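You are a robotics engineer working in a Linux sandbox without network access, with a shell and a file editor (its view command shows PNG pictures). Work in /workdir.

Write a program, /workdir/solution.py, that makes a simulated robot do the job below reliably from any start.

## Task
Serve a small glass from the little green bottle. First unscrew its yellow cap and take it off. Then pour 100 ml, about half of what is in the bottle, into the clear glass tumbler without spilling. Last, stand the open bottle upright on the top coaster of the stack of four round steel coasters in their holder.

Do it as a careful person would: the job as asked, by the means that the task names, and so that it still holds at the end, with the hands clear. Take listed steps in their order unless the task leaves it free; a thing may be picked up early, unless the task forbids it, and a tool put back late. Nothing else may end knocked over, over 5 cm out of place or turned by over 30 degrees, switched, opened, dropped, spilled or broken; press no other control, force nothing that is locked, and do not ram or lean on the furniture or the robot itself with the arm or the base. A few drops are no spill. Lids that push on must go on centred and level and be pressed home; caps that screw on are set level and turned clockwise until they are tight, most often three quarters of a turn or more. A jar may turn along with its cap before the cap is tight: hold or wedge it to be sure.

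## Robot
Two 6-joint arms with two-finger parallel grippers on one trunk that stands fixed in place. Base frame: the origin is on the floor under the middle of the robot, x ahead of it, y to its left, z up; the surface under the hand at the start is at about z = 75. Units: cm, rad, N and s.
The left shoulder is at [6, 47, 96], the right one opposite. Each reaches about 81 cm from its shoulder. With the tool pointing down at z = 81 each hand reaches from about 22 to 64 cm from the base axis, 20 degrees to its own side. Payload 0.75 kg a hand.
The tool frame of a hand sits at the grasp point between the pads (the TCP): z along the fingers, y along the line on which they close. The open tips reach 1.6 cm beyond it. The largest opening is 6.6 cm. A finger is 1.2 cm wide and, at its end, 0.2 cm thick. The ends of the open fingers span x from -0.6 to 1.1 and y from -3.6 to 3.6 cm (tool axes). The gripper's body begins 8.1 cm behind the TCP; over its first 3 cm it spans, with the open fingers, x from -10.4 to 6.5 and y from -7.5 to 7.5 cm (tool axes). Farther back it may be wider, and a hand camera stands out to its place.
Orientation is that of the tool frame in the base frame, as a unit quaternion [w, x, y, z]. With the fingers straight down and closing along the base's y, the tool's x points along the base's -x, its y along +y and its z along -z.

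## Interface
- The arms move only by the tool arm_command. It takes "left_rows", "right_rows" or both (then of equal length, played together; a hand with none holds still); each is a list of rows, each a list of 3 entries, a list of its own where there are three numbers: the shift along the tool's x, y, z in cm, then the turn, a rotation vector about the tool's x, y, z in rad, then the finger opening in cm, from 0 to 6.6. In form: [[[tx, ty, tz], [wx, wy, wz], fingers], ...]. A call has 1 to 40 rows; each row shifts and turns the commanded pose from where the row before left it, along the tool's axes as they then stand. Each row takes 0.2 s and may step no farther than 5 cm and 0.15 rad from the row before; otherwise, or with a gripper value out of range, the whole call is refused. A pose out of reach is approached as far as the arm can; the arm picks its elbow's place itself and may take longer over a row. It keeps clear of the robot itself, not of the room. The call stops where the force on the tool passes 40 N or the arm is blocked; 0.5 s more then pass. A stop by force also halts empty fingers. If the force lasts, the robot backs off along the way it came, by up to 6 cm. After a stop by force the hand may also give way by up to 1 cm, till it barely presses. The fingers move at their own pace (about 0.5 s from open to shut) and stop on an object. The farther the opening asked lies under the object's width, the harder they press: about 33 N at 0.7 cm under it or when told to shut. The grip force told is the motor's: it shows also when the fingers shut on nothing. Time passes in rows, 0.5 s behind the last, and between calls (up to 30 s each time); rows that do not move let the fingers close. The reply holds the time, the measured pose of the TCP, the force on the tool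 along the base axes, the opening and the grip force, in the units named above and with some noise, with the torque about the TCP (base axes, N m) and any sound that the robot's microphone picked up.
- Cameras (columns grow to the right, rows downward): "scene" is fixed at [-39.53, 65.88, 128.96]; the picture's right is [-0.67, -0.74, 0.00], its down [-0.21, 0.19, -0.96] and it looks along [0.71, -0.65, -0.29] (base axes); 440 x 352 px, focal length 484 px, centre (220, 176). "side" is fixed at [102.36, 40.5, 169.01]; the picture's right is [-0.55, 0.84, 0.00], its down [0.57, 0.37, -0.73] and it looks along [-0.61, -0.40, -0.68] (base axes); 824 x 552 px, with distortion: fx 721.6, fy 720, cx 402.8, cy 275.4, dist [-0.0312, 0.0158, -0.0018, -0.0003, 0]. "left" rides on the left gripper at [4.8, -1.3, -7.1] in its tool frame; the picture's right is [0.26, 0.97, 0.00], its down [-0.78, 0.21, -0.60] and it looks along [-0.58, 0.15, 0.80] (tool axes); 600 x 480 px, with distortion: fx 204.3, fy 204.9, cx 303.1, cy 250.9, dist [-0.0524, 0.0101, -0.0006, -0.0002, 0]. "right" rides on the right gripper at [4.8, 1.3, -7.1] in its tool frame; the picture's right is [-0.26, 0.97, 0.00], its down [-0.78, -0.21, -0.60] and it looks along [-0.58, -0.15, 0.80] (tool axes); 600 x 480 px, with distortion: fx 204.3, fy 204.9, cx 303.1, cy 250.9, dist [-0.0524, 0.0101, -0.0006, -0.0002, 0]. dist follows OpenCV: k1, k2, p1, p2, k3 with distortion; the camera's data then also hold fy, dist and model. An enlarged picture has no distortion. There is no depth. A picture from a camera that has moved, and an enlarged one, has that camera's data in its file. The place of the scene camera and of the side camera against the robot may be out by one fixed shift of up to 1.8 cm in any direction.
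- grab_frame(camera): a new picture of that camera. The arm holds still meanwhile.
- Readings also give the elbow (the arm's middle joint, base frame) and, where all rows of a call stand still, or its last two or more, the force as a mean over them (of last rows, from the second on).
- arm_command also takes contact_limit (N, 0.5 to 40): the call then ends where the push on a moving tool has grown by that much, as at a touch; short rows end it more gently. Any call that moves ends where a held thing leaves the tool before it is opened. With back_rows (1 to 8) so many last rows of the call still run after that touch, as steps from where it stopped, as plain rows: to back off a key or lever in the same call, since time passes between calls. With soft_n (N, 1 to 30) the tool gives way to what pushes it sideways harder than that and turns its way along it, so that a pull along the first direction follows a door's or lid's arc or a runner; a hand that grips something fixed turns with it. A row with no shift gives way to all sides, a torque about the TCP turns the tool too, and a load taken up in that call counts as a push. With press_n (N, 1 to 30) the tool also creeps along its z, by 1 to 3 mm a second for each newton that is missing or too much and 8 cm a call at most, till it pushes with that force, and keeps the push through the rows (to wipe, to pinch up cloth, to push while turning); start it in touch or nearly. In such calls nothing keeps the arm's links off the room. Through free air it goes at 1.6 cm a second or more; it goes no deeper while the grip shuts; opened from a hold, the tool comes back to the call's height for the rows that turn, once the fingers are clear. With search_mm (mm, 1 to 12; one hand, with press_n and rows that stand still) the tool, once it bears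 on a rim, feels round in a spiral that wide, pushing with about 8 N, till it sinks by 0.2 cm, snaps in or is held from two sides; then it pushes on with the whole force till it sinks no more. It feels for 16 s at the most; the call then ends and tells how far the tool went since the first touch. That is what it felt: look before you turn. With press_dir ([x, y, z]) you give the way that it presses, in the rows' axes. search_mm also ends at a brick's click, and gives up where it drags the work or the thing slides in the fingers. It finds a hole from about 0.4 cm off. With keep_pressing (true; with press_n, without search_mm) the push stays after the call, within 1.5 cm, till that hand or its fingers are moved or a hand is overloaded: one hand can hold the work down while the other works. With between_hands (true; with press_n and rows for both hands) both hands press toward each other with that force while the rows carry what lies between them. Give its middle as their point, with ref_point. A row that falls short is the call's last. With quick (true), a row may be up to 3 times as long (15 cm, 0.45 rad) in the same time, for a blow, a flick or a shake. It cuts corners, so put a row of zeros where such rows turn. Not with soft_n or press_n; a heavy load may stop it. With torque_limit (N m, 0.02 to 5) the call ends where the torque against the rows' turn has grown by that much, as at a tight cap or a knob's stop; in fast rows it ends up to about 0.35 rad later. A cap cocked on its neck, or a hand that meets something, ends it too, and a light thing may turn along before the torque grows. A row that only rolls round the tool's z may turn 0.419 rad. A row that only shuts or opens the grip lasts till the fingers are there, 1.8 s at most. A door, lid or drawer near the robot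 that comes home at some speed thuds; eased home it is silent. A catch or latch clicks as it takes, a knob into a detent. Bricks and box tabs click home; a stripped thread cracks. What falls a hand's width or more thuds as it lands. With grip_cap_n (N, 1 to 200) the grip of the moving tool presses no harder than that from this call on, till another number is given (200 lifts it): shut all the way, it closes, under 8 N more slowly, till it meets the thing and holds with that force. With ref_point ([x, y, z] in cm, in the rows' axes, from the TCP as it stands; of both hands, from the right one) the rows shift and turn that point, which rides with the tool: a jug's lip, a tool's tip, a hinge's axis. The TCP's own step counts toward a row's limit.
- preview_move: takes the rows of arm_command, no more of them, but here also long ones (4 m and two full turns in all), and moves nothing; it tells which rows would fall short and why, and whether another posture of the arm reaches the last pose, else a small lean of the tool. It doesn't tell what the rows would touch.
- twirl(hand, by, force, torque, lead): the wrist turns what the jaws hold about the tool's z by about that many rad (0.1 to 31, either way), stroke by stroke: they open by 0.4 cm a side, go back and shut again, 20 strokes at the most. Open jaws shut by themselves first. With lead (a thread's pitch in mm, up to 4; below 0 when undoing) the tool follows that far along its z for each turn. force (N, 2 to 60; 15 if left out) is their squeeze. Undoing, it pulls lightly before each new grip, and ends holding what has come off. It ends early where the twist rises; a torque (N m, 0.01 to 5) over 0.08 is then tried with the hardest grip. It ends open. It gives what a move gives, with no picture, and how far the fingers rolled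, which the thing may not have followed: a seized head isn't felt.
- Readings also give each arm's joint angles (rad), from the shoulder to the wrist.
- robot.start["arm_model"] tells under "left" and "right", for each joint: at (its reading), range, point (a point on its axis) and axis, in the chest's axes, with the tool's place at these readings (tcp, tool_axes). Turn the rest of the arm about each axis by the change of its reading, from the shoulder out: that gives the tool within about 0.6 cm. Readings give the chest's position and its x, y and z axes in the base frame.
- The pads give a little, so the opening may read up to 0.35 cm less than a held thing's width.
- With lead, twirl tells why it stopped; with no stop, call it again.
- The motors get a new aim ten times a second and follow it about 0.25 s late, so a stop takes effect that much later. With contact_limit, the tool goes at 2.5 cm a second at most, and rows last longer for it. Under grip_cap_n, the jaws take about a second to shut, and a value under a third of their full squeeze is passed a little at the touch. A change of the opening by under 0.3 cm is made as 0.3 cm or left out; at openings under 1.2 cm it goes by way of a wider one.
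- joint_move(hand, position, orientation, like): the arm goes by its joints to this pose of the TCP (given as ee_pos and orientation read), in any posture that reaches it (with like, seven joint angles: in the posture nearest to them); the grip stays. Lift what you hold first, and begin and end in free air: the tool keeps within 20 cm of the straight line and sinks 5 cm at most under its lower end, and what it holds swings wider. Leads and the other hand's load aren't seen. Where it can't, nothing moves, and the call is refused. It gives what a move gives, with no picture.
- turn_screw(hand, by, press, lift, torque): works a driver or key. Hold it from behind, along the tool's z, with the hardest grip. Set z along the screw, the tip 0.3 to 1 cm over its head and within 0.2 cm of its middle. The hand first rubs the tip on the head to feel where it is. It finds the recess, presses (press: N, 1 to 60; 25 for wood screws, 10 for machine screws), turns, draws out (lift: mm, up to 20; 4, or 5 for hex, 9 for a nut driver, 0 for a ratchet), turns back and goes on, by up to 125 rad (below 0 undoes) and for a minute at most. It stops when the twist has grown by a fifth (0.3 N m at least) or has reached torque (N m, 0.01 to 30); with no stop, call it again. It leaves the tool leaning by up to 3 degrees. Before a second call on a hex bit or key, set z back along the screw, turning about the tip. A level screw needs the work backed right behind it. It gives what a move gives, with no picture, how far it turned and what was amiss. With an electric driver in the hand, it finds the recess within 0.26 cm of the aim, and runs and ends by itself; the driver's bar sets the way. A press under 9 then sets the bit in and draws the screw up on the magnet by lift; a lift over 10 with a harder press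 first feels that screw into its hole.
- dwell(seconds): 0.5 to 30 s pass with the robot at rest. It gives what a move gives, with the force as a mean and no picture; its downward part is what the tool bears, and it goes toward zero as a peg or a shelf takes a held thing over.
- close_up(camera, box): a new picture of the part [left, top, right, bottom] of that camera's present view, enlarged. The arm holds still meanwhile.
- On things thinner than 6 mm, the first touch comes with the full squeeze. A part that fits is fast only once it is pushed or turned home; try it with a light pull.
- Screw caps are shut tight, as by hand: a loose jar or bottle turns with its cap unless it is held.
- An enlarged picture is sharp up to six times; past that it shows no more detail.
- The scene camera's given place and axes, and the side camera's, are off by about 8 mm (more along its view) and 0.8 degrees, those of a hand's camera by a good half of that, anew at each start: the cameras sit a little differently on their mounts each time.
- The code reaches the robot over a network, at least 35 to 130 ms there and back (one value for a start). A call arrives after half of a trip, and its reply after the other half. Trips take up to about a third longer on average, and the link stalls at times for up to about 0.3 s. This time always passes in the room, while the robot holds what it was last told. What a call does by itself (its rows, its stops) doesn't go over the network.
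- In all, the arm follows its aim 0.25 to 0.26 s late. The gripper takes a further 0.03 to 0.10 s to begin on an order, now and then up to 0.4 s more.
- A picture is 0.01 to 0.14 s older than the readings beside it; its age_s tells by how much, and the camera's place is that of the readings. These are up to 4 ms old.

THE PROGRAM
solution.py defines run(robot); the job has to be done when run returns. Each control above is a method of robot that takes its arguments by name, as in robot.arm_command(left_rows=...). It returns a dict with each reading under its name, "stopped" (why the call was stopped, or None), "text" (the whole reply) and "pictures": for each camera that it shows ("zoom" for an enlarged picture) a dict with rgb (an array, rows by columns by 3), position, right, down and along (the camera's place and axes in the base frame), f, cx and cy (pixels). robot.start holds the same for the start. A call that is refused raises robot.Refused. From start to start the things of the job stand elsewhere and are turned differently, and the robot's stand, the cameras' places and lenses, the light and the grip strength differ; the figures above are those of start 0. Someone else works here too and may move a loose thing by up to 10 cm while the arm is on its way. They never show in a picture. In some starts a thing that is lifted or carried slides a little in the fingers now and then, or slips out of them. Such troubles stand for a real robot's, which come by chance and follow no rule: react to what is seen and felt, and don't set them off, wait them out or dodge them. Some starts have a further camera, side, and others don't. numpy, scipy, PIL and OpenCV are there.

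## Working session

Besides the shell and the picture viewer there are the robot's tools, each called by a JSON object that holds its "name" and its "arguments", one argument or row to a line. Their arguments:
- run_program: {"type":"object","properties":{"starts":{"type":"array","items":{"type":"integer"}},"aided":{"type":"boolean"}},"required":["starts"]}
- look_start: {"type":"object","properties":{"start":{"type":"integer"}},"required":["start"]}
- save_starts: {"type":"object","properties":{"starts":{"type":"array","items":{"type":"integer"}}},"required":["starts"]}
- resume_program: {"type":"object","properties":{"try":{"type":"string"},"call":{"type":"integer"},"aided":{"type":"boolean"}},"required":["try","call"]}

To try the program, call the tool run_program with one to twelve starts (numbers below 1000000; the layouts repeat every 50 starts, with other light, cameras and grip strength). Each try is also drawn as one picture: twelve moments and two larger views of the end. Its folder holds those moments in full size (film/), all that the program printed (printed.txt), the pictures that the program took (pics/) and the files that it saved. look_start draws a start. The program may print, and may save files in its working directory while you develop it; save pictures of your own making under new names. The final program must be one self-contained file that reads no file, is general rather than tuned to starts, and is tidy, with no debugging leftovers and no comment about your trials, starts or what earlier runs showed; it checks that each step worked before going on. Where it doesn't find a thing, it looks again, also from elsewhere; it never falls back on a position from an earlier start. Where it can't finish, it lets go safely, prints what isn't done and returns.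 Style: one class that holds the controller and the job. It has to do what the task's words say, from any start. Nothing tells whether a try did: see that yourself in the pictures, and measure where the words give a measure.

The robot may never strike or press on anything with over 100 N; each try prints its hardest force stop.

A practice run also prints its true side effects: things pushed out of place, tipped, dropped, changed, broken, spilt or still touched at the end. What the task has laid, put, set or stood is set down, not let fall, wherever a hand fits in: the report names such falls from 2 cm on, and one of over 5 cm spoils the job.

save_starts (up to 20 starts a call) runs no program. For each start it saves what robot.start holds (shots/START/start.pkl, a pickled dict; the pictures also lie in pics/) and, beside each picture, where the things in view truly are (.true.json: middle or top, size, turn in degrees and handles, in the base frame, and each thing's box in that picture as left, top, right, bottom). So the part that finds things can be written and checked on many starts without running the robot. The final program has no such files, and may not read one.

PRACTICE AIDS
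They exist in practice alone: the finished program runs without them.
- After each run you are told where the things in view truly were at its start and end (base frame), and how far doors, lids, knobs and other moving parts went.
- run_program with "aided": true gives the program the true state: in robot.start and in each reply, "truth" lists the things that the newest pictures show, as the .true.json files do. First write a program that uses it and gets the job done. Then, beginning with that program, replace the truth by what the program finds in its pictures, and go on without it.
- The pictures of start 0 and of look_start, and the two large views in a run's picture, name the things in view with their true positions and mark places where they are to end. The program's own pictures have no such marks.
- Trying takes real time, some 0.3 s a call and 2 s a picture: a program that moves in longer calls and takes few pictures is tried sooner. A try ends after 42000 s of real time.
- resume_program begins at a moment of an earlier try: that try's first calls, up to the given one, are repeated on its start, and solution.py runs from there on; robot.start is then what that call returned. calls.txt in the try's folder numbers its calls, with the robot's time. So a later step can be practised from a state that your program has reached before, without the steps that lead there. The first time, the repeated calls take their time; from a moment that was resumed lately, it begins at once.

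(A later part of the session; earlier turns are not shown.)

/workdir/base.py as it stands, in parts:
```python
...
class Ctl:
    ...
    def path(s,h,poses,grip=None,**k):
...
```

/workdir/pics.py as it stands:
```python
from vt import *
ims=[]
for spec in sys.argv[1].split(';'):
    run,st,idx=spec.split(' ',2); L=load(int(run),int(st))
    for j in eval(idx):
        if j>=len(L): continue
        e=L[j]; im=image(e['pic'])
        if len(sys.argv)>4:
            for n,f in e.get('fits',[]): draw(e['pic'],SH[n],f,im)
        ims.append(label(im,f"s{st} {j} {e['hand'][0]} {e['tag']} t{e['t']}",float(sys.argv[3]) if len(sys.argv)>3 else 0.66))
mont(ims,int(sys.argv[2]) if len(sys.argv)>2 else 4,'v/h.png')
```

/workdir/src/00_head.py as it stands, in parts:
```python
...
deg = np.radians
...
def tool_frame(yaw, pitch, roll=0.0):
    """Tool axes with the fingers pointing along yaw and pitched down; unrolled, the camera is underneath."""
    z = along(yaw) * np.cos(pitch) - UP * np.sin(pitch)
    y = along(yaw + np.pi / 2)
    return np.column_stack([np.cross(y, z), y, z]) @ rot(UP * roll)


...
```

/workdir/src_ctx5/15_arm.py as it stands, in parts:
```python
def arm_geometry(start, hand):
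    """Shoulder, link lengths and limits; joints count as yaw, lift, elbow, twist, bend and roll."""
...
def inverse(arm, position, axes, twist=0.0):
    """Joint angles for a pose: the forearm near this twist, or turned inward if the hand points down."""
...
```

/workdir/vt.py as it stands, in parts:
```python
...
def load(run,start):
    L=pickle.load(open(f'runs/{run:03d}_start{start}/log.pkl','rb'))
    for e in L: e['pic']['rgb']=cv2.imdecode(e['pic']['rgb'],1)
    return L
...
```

```bash
cd /workdir; cat > /tmp/q.py <<'E'
import pickle,numpy as np
np.set_printoptions(suppress=True,precision=2,linewidth=200)
for run,hand,idx in (('021_start7','left',[18,19]),('021_start9','left',[16,17,38,39]),('021_start1','right',[17,33,34]),('021_start1','left',[92,93,109,125,126,127,128]),('020_start16','left',[50,51,67])):
    L=pickle.load(open(f'runs/{run}/log.pkl','rb'))
    for i in idx: e=L[i]; print(run,i,e['t'],e['tag'],e['pose'][e['hand']][0],e['q'][e['hand']],e['truth']['smoothie bottle']['centre'],e['truth']['smoothie bottle']['tilt'])
E
python3 /tmp/q.py; cat t_plan.py; python3 pics.py "21 1 [17,33,93,109];20 16 [50,51,67,83]" 4 0.6
```

```text
021_start7 18 47.8 bottle [33.38 -9.6  93.35] [0.91 0.6  1.25 0.08 1.29 2.8 ] [34.1, -9.4, 82.4] 0
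021_start7 19 70.4 grip [ 33.23 -10.04  84.72] [-1.09  0.99  1.5   0.15 -0.7  -0.06] [34.0, -9.4, 85.1] 1
021_start9 16 34.4 bottle [44.03 -0.37 82.43] [-0.89  1.    1.6   0.01 -0.8  -0.03] [45.8, -2.5, 82.4] 0
021_start9 17 40.8 grip [46.37 -2.9  84.83] [-0.89  1.01  1.46  0.   -0.69 -0.03] [46.0, -2.4, 85.6] 1
021_start9 38 94.9 grip [40.65 -0.05 84.76] [ 0.95  0.91  1.72  0.06 -0.87 -0.11] [42.1, -1.9, 85.3] 1
021_start9 39 97.2 grip [40.25  6.92 85.29] [ 1.    1.    1.48 -0.01 -0.72 -0.07] [41.7, 5.2, 85.8] 2
021_start1 17 41.5 grip [37.61  2.24 86.25] [ 1.    0.89  1.73  0.02 -0.91 -0.07] [38.6, 1.3, 82.4] 1
021_start1 33 92.2 grip [37.26  2.06 84.69] [ 1.01  0.92  1.73  0.03 -0.91 -0.07] [38.3, 1.1, 84.2] 0
021_start1 34 94.2 grip [39.87  6.57 85.32] [ 1.01  1.    1.5   0.01 -0.76 -0.07] [40.9, 5.6, 84.8] 1
021_start1 92 253.7 grip [37.67 -1.05 84.87] [-0.98  0.91  1.76  0.01 -0.93 -0.01] [37.7, -0.8, 84.4] 0
021_start1 93 255.4 grip [40.2   0.09 85.37] [-0.94  0.91  1.74 -0.01 -0.93 -0.  ] [40.2, 0.2, 82.5] 3
021_start1 109 309.4 grip [40.42 -0.1  85.62] [-1.03  0.92  1.71 -0.32 -0.93  0.13] [40.0, 0.3, 82.5] 2
021_start1 125 357.7 grip [39.89  0.48 84.61] [-1.03  0.91  1.74 -0.31 -0.92  0.15] [39.9, 0.5, 83.9] 1
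021_start1 126 360.6 grip [49.87  6.94 85.48] [-0.81  0.93  1.67 -0.28 -0.89  0.13] [49.9, 6.9, 84.8] 1
021_start1 127 362.9 grip [49.39  7.04 86.67] [-0.82  0.88  1.7  -0.3  -0.85  0.16] [49.4, 7.0, 86.0] 0
021_start1 128 364.9 grip [49.56 12.53 86.59] [-0.77  0.83  1.83 -0.36 -0.95  0.15] [49.6, 12.5, 86.0] 0
020_start16 50 182.8 grip [35.63  0.43 84.76] [-0.99  0.86  1.85  0.03 -0.94 -0.05] [34.4, -0.3, 82.8] 0
020_start16 51 184.4 grip [35.66  1.82 85.81] [-1.    0.82  1.91 -0.02 -0.99 -0.01] [34.6, 0.7, 82.4] 1
020_start16 67 228.6 grip [35.82  1.81 86.23] [-0.98  0.8   1.91  0.04 -0.93 -0.05] [34.8, 0.9, 82.4] 0
import glob, pickle, json, sys, traceback
exec(''.join(open(f).read() for f in sorted(glob.glob('src/[0-7]*.py'))))
np.set_printoptions(suppress=True,linewidth=200,precision=1)
def truth(s):
    T={}
    for f in glob.glob(f'/workdir/shots/{s}/pics/*.true.json'):
        j=json.load(open(f)); j=j if isinstance(j,list) else j.get('things',j)
        for t in j: T[t['name']]=t
    return T
def body(arm,q):
    up=rot(UP*q[0])@rot([0,q[1],0]); fo=up@rot([0,q[2],0]); e=arm.shoulder+arm.lengths[0]*up[:,2]; w=e+arm.lengths[1]*fo[:,2]; p,R=forward(arm,q)
    return np.vstack([p+HAND@R.T]+[e+(w-e)*t+d for t in np.linspace(0,1,8) for d in 2.5*np.r_[np.eye(3),-np.eye(3)]])
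class Mock(Job):
    def __init__(s,start,T,rng):
        s.q={}; s.w={'left':6.6,'right':6.6}; super().__init__(Record(start=start)); s.T=T; s.ev=[]; s.tag=''; s.min={}; s.rng=rng; s.rows=0; s.high=0
        for h,a in s.arms.items(): s.q[h]=Job.joints(s,h); a.lens={'position':np.array([4.8,-1.3*SIDE[h],-7.1])}
        s.real={n:np.r_[T[k]['centre'][:2],75] for n,k in (('bottle','smoothie bottle'),('tumbler','tumbler'),('coasters','coaster holder'))}
    def joints(s,h): return s.q[h] if h in s.q else Job.joints(s,h)
    def pose(s,h): return forward(s.arms[h],s.q[h])
    def width(s,h): return s.w[h]
    def low(s,k,v):
        if v<s.min.get(k,(99,))[0]: s.min[k]=(round(v,1),s.tag)
    def follow(s,h,way):
        arm=s.arms[h]; s.rows+=len(way)+3
        for q in way:
            if s.held_axis is not None and h==s.holder and q[1]<s.q[h][1]-1e-3:
                tq=30.6*np.sin(q[1])*2.92+30*np.sin(q[1]+q[2])*2.065+23.7*np.hypot(*forward(arm,q)[1][:2,2]); s.low('torque',151.5-tq)
            if s.held_axis is not None and h==s.holder and s.tag=='carry': s.low('upright',-np.degrees(angle(forward(arm,q)[1]@s.held_axis,UP)))
            s.q[h]=q; B=body(arm,q)
            if s.held_axis is not None and h==s.holder:
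                p,R=forward(arm,q); a=R@s.held_axis; ring=np.array([along(t) for t in np.arange(0,6.2,0.5)])@turn_onto(UP,a).T
                L=np.vstack([p+(z-7.6)*a+r*ring for z,r in((0.3,2.6),(4,2.83),(8.5,2.83),(11,2.2),(13.2,2),(14.8,1.7))]); s.low('b-tumbler',np.maximum(distance(L,s.real['tumbler'])-4,L[:,2]-84.2).min()); s.low('b-edge',45.7-distance(p,[60,s.real['coasters'][1]+10,0]))
                if 'marble paperweight' in s.T: s.low('b-paper',np.maximum(distance(L,s.T['marble paperweight']['centre'])-6,L[:,2]-82.2).min())
                if s.tag=='carry' and p[2]>85.5: s.high+=distance(p,s.last)*(1+1j*(p[2]>87.2))
                s.last=p
            O=body(s.arms[OTHER[h]],s.q[OTHER[h]])
            if s.tag not in('grip_cap','unscrew'): s.low('arms',np.linalg.norm(B[:,None]-O,axis=2).min())
            for n,r,top in (('tumbler',4,84.2),('coasters',4.5,78.6)): s.low(n,np.maximum(distance(B,s.real[n])-r,B[:,2]-top).min())
            if s.held_axis is None and s.tag not in ('take_bottle','let_go') : s.low('bottle',np.maximum(distance(B,s.real['bottle'])-2.8,B[:,2]-90).min())
            if 'marble paperweight' in s.T: s.low('paper',np.maximum(distance(B,s.T['marble paperweight']['centre'])-4,B[:,2]-82.2).min())
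            box=np.array([27.2,s.real['coasters'][1]+23.5]); s.low('box',np.maximum(distance(B,np.r_[box,0])-8,B[:,2]-87.8).min()); s.low('tissue',np.maximum(distance(B,np.r_[box,0])-3,B[:,2]-93.5).min())
            s.low('lamp',(73-B[:,0][B[:,1]>5]).min(initial=9))
            s.low('slab',np.maximum(B[:,0]-15.5,B[:,2]-83.3).min()); s.low('table',(B[:,2]-75).min())
        return True
    def fingers(s,h,o,rows=3): s.w[h]=o if o>4.5 else (5.05 if o>3.5 else 3.88)
    def lower(s,h,depth,give):
        p,R=s.pose(h); z=(76.7 if h==s.helper else 82.6+3.1*(distance(p,s.real['coasters'])<3)); s.go(h,(at_height(p,z),R))
        if h==s.holder: s.real['bottle']=at_height(p,75); s.ev.append(f"spot{p[:2]}")
        s.low('edge',45.7-distance(p,[60,s.real['coasters'][1]+10,0]))
    def picture(s,*a): pass
    def close_up(s,*a): pass
    def standing(s,h,name,pics,near=None):
        ax=rot(np.r_[s.rng.normal(size=2)*deg(2),0])@UP if s.tag in('grip_cap','take_bottle') else UP; p=s.real[name]+np.r_[s.rng.normal(size=2)*0.3,0]
        return [Record(foot=p,axis=ax,place=p,quality=0.6)]
    def compare(s,n,t): s.places[n]=s.real[n]+s.rng.normal(size=3)*0.2; return s.pose(s.holder)[1]@s.held_axis
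    def study_grip(s): pass
    def call(s,*a,**k): pass
    def gauge(s,g): s.served=100*hasattr(s,'streamed'); return s.served
    def refit(s,n,f): return f
    def stream(s,g,t):
        for t in (60,88): s.roll_to(deg(t))
        s.streamed=1; return deg(t)
find_shape=lambda *a,**k:[]
for _n in 'survey take_aside take_bottle stand_at grip_cap unscrew put_cap_down pour stand_on_coasters let_go watch carry'.split():
    def _w(n):
        def f(s,*a,**k):
            old=s.tag; s.tag=n
            if n=='take_bottle': s.ev.append(a[0])
            if n=='take_aside': s.ev.append(f'cap{a[0][:2]}')
            if n=='watch': s.ev.append(s.holder[0]+'-'+a[0][0])
            r=getattr(Job,n)(s,*a,**k); s.tag=old
            if n=='take_aside': s.ev.append(f'aside{s.position(s.holder)[:2]}')
            return r
        return f
    setattr(Mock,_n,_w(_n))
if __name__=='__main__':
  for st in range(30):
    c=Mock(pickle.load(open(f'shots/{st}/start.pkl','rb')),truth(st),np.random.default_rng(st))
    try: c.survey(); c.uncap(); c.put_cap_down(); c.pour(); c.stand_on_coasters(); err=''
    except RuntimeError as e: err=f'ERR {c.tag}: {e}'
    lim={'arms':0.5,'upright':-25,'tumbler':1,'torque':6,'edge':4,'b-edge':4,'b-tumbler':1}
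    print(st,f'{c.rows*0.2:.0f}s high{c.high.real:.0f}/{c.high.imag:.0f}',*c.ev,{k:(float(v[0]),v[1]) for k,v in c.min.items() if v[0]<lim.get(k,1.5) and k!='table'},err)
```

View /workdir/v/h.png

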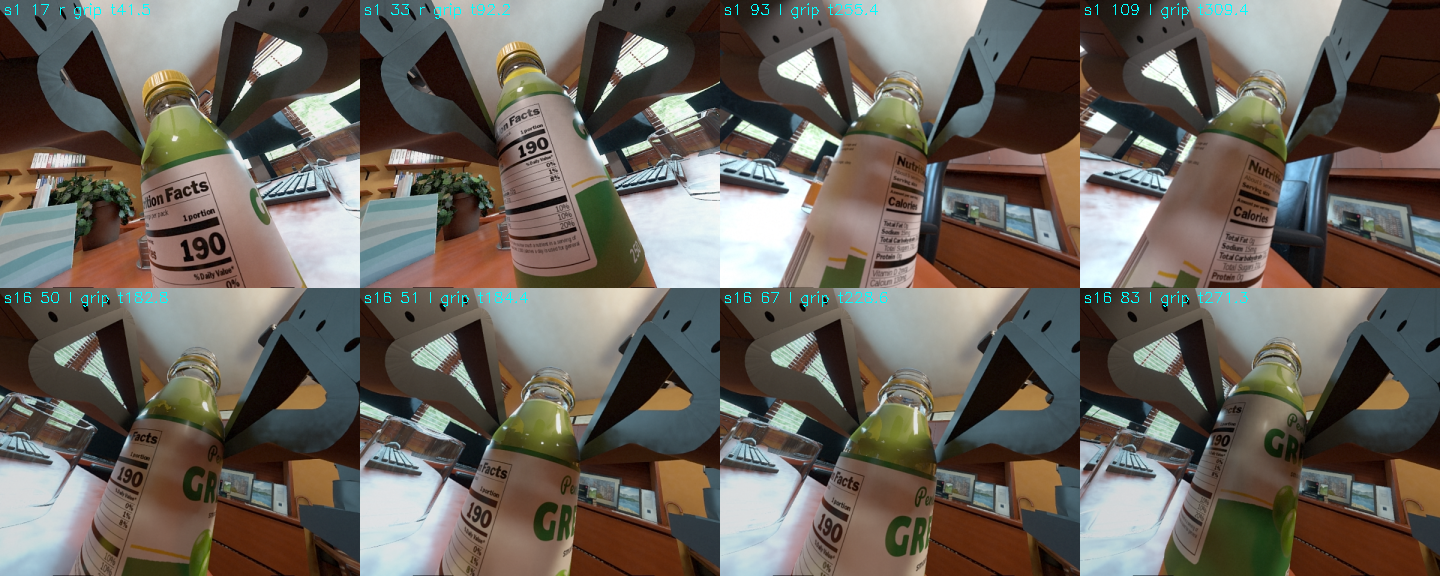

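```bash
cd /workdir; cp -r src src_ctx6
for s in 0 1; do grep gauge runs/021_start$s/notes.txt | awk '{printf "%s@%s ", $5,$7}'; echo; done; cat > /tmp/q.py <<'E'
import sys; sys.path.insert(0,'.')
from t_plan import *
np.set_printoptions(precision=2)
st=pickle.load(open('shots/9/start.pkl','rb')); arm=arm_geometry(st,'left'); print(arm.lengths,arm.low,arm.high)
for s in (49,51,53,55):
  for z in (90.3,93.5,97.3):
    print(s,z,*[inverse(arm,np.array([6+s*.7,47-s*.714,z]),tool_frame(-.795,deg(p),2.85))[[2,4]] for p in (84,90,94,97)])
E
python3 /tmp/q.py; python3 pics.py "21 0 [50,62,74,80];21 1 [52,64,76,84]" 4 0.6 fit
```

```text
0.0@43.6 0.0@46.7 0.0@49.0 0.0@52.1 0.0@53.8 0.0@56.3 0.0@58.3 0.0@60.4 0.0@63.4 0.0@65.6 0.0@68.0 0.0@69.7 0.0@72.5 0.0@74.3 2.0@77.2 22.8@79.0 44.2@81.5 65.9@83.7 83.6@85.2 95.8@85.3 97.7@85.3 101.1@85.9 104.7@76.6 
0.0@45.3 0.0@47.1 0.0@50.1 0.0@51.2 0.0@54.7 0.0@57.1 0.0@58.9 0.0@61.8 0.0@64.1 0.0@65.5 0.0@68.3 0.0@70.7 0.0@73.5 11.3@75.8 16.9@77.8 33.9@80.2 53.2@82.7 71.7@84.4 89.1@86.0 102.3@86.0 102.1@75.9 
[30.59 30.   19.98] [-3.05 -1.62  0.55 -3.05 -1.83 -3.05] [3.05 1.42 2.91 3.05 2.2  3.05]
49 90.3 [1.26 1.12] [1.14 1.28] [1.05 1.38] [0.99 1.46]
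49 93.5 [1.2  1.21] [1.08 1.37] [0.99 1.47] [0.92 1.55]
49 97.3 [1.11 1.33] [0.98 1.48] [0.89 1.59] [0.82 1.67]
51 90.3 [1.14 1.17] [1.01 1.33] [0.92 1.44] [0.84 1.53]
51 93.5 [1.08 1.26] [0.95 1.42] [0.85 1.53] [0.77 1.62]
51 97.3 [0.99 1.37] [0.84 1.54] [0.74 1.65] [0.64 1.74]
53 90.3 [1.02 1.22] [0.87 1.39] [0.76 1.51] [0.67 1.6 ]
53 93.5 [0.96 1.31] [0.8  1.49] [0.68 1.61] [0.58 1.7 ]
53 97.3 [0.85 1.43] [0.68 1.61] [0.54 1.74] [0.41 1.85]
55 90.3 [0.88 1.28] [0.71 1.47] [0.57 1.6 ] [0.44 1.71]
55 93.5 [0.81 1.37] [0.62 1.57] [0.45 1.71] [0.28 1.85]
55 97.3 [0.69 1.5 ] [0.46 1.71] [0.21 1.9 ] [0.   2.05]
```

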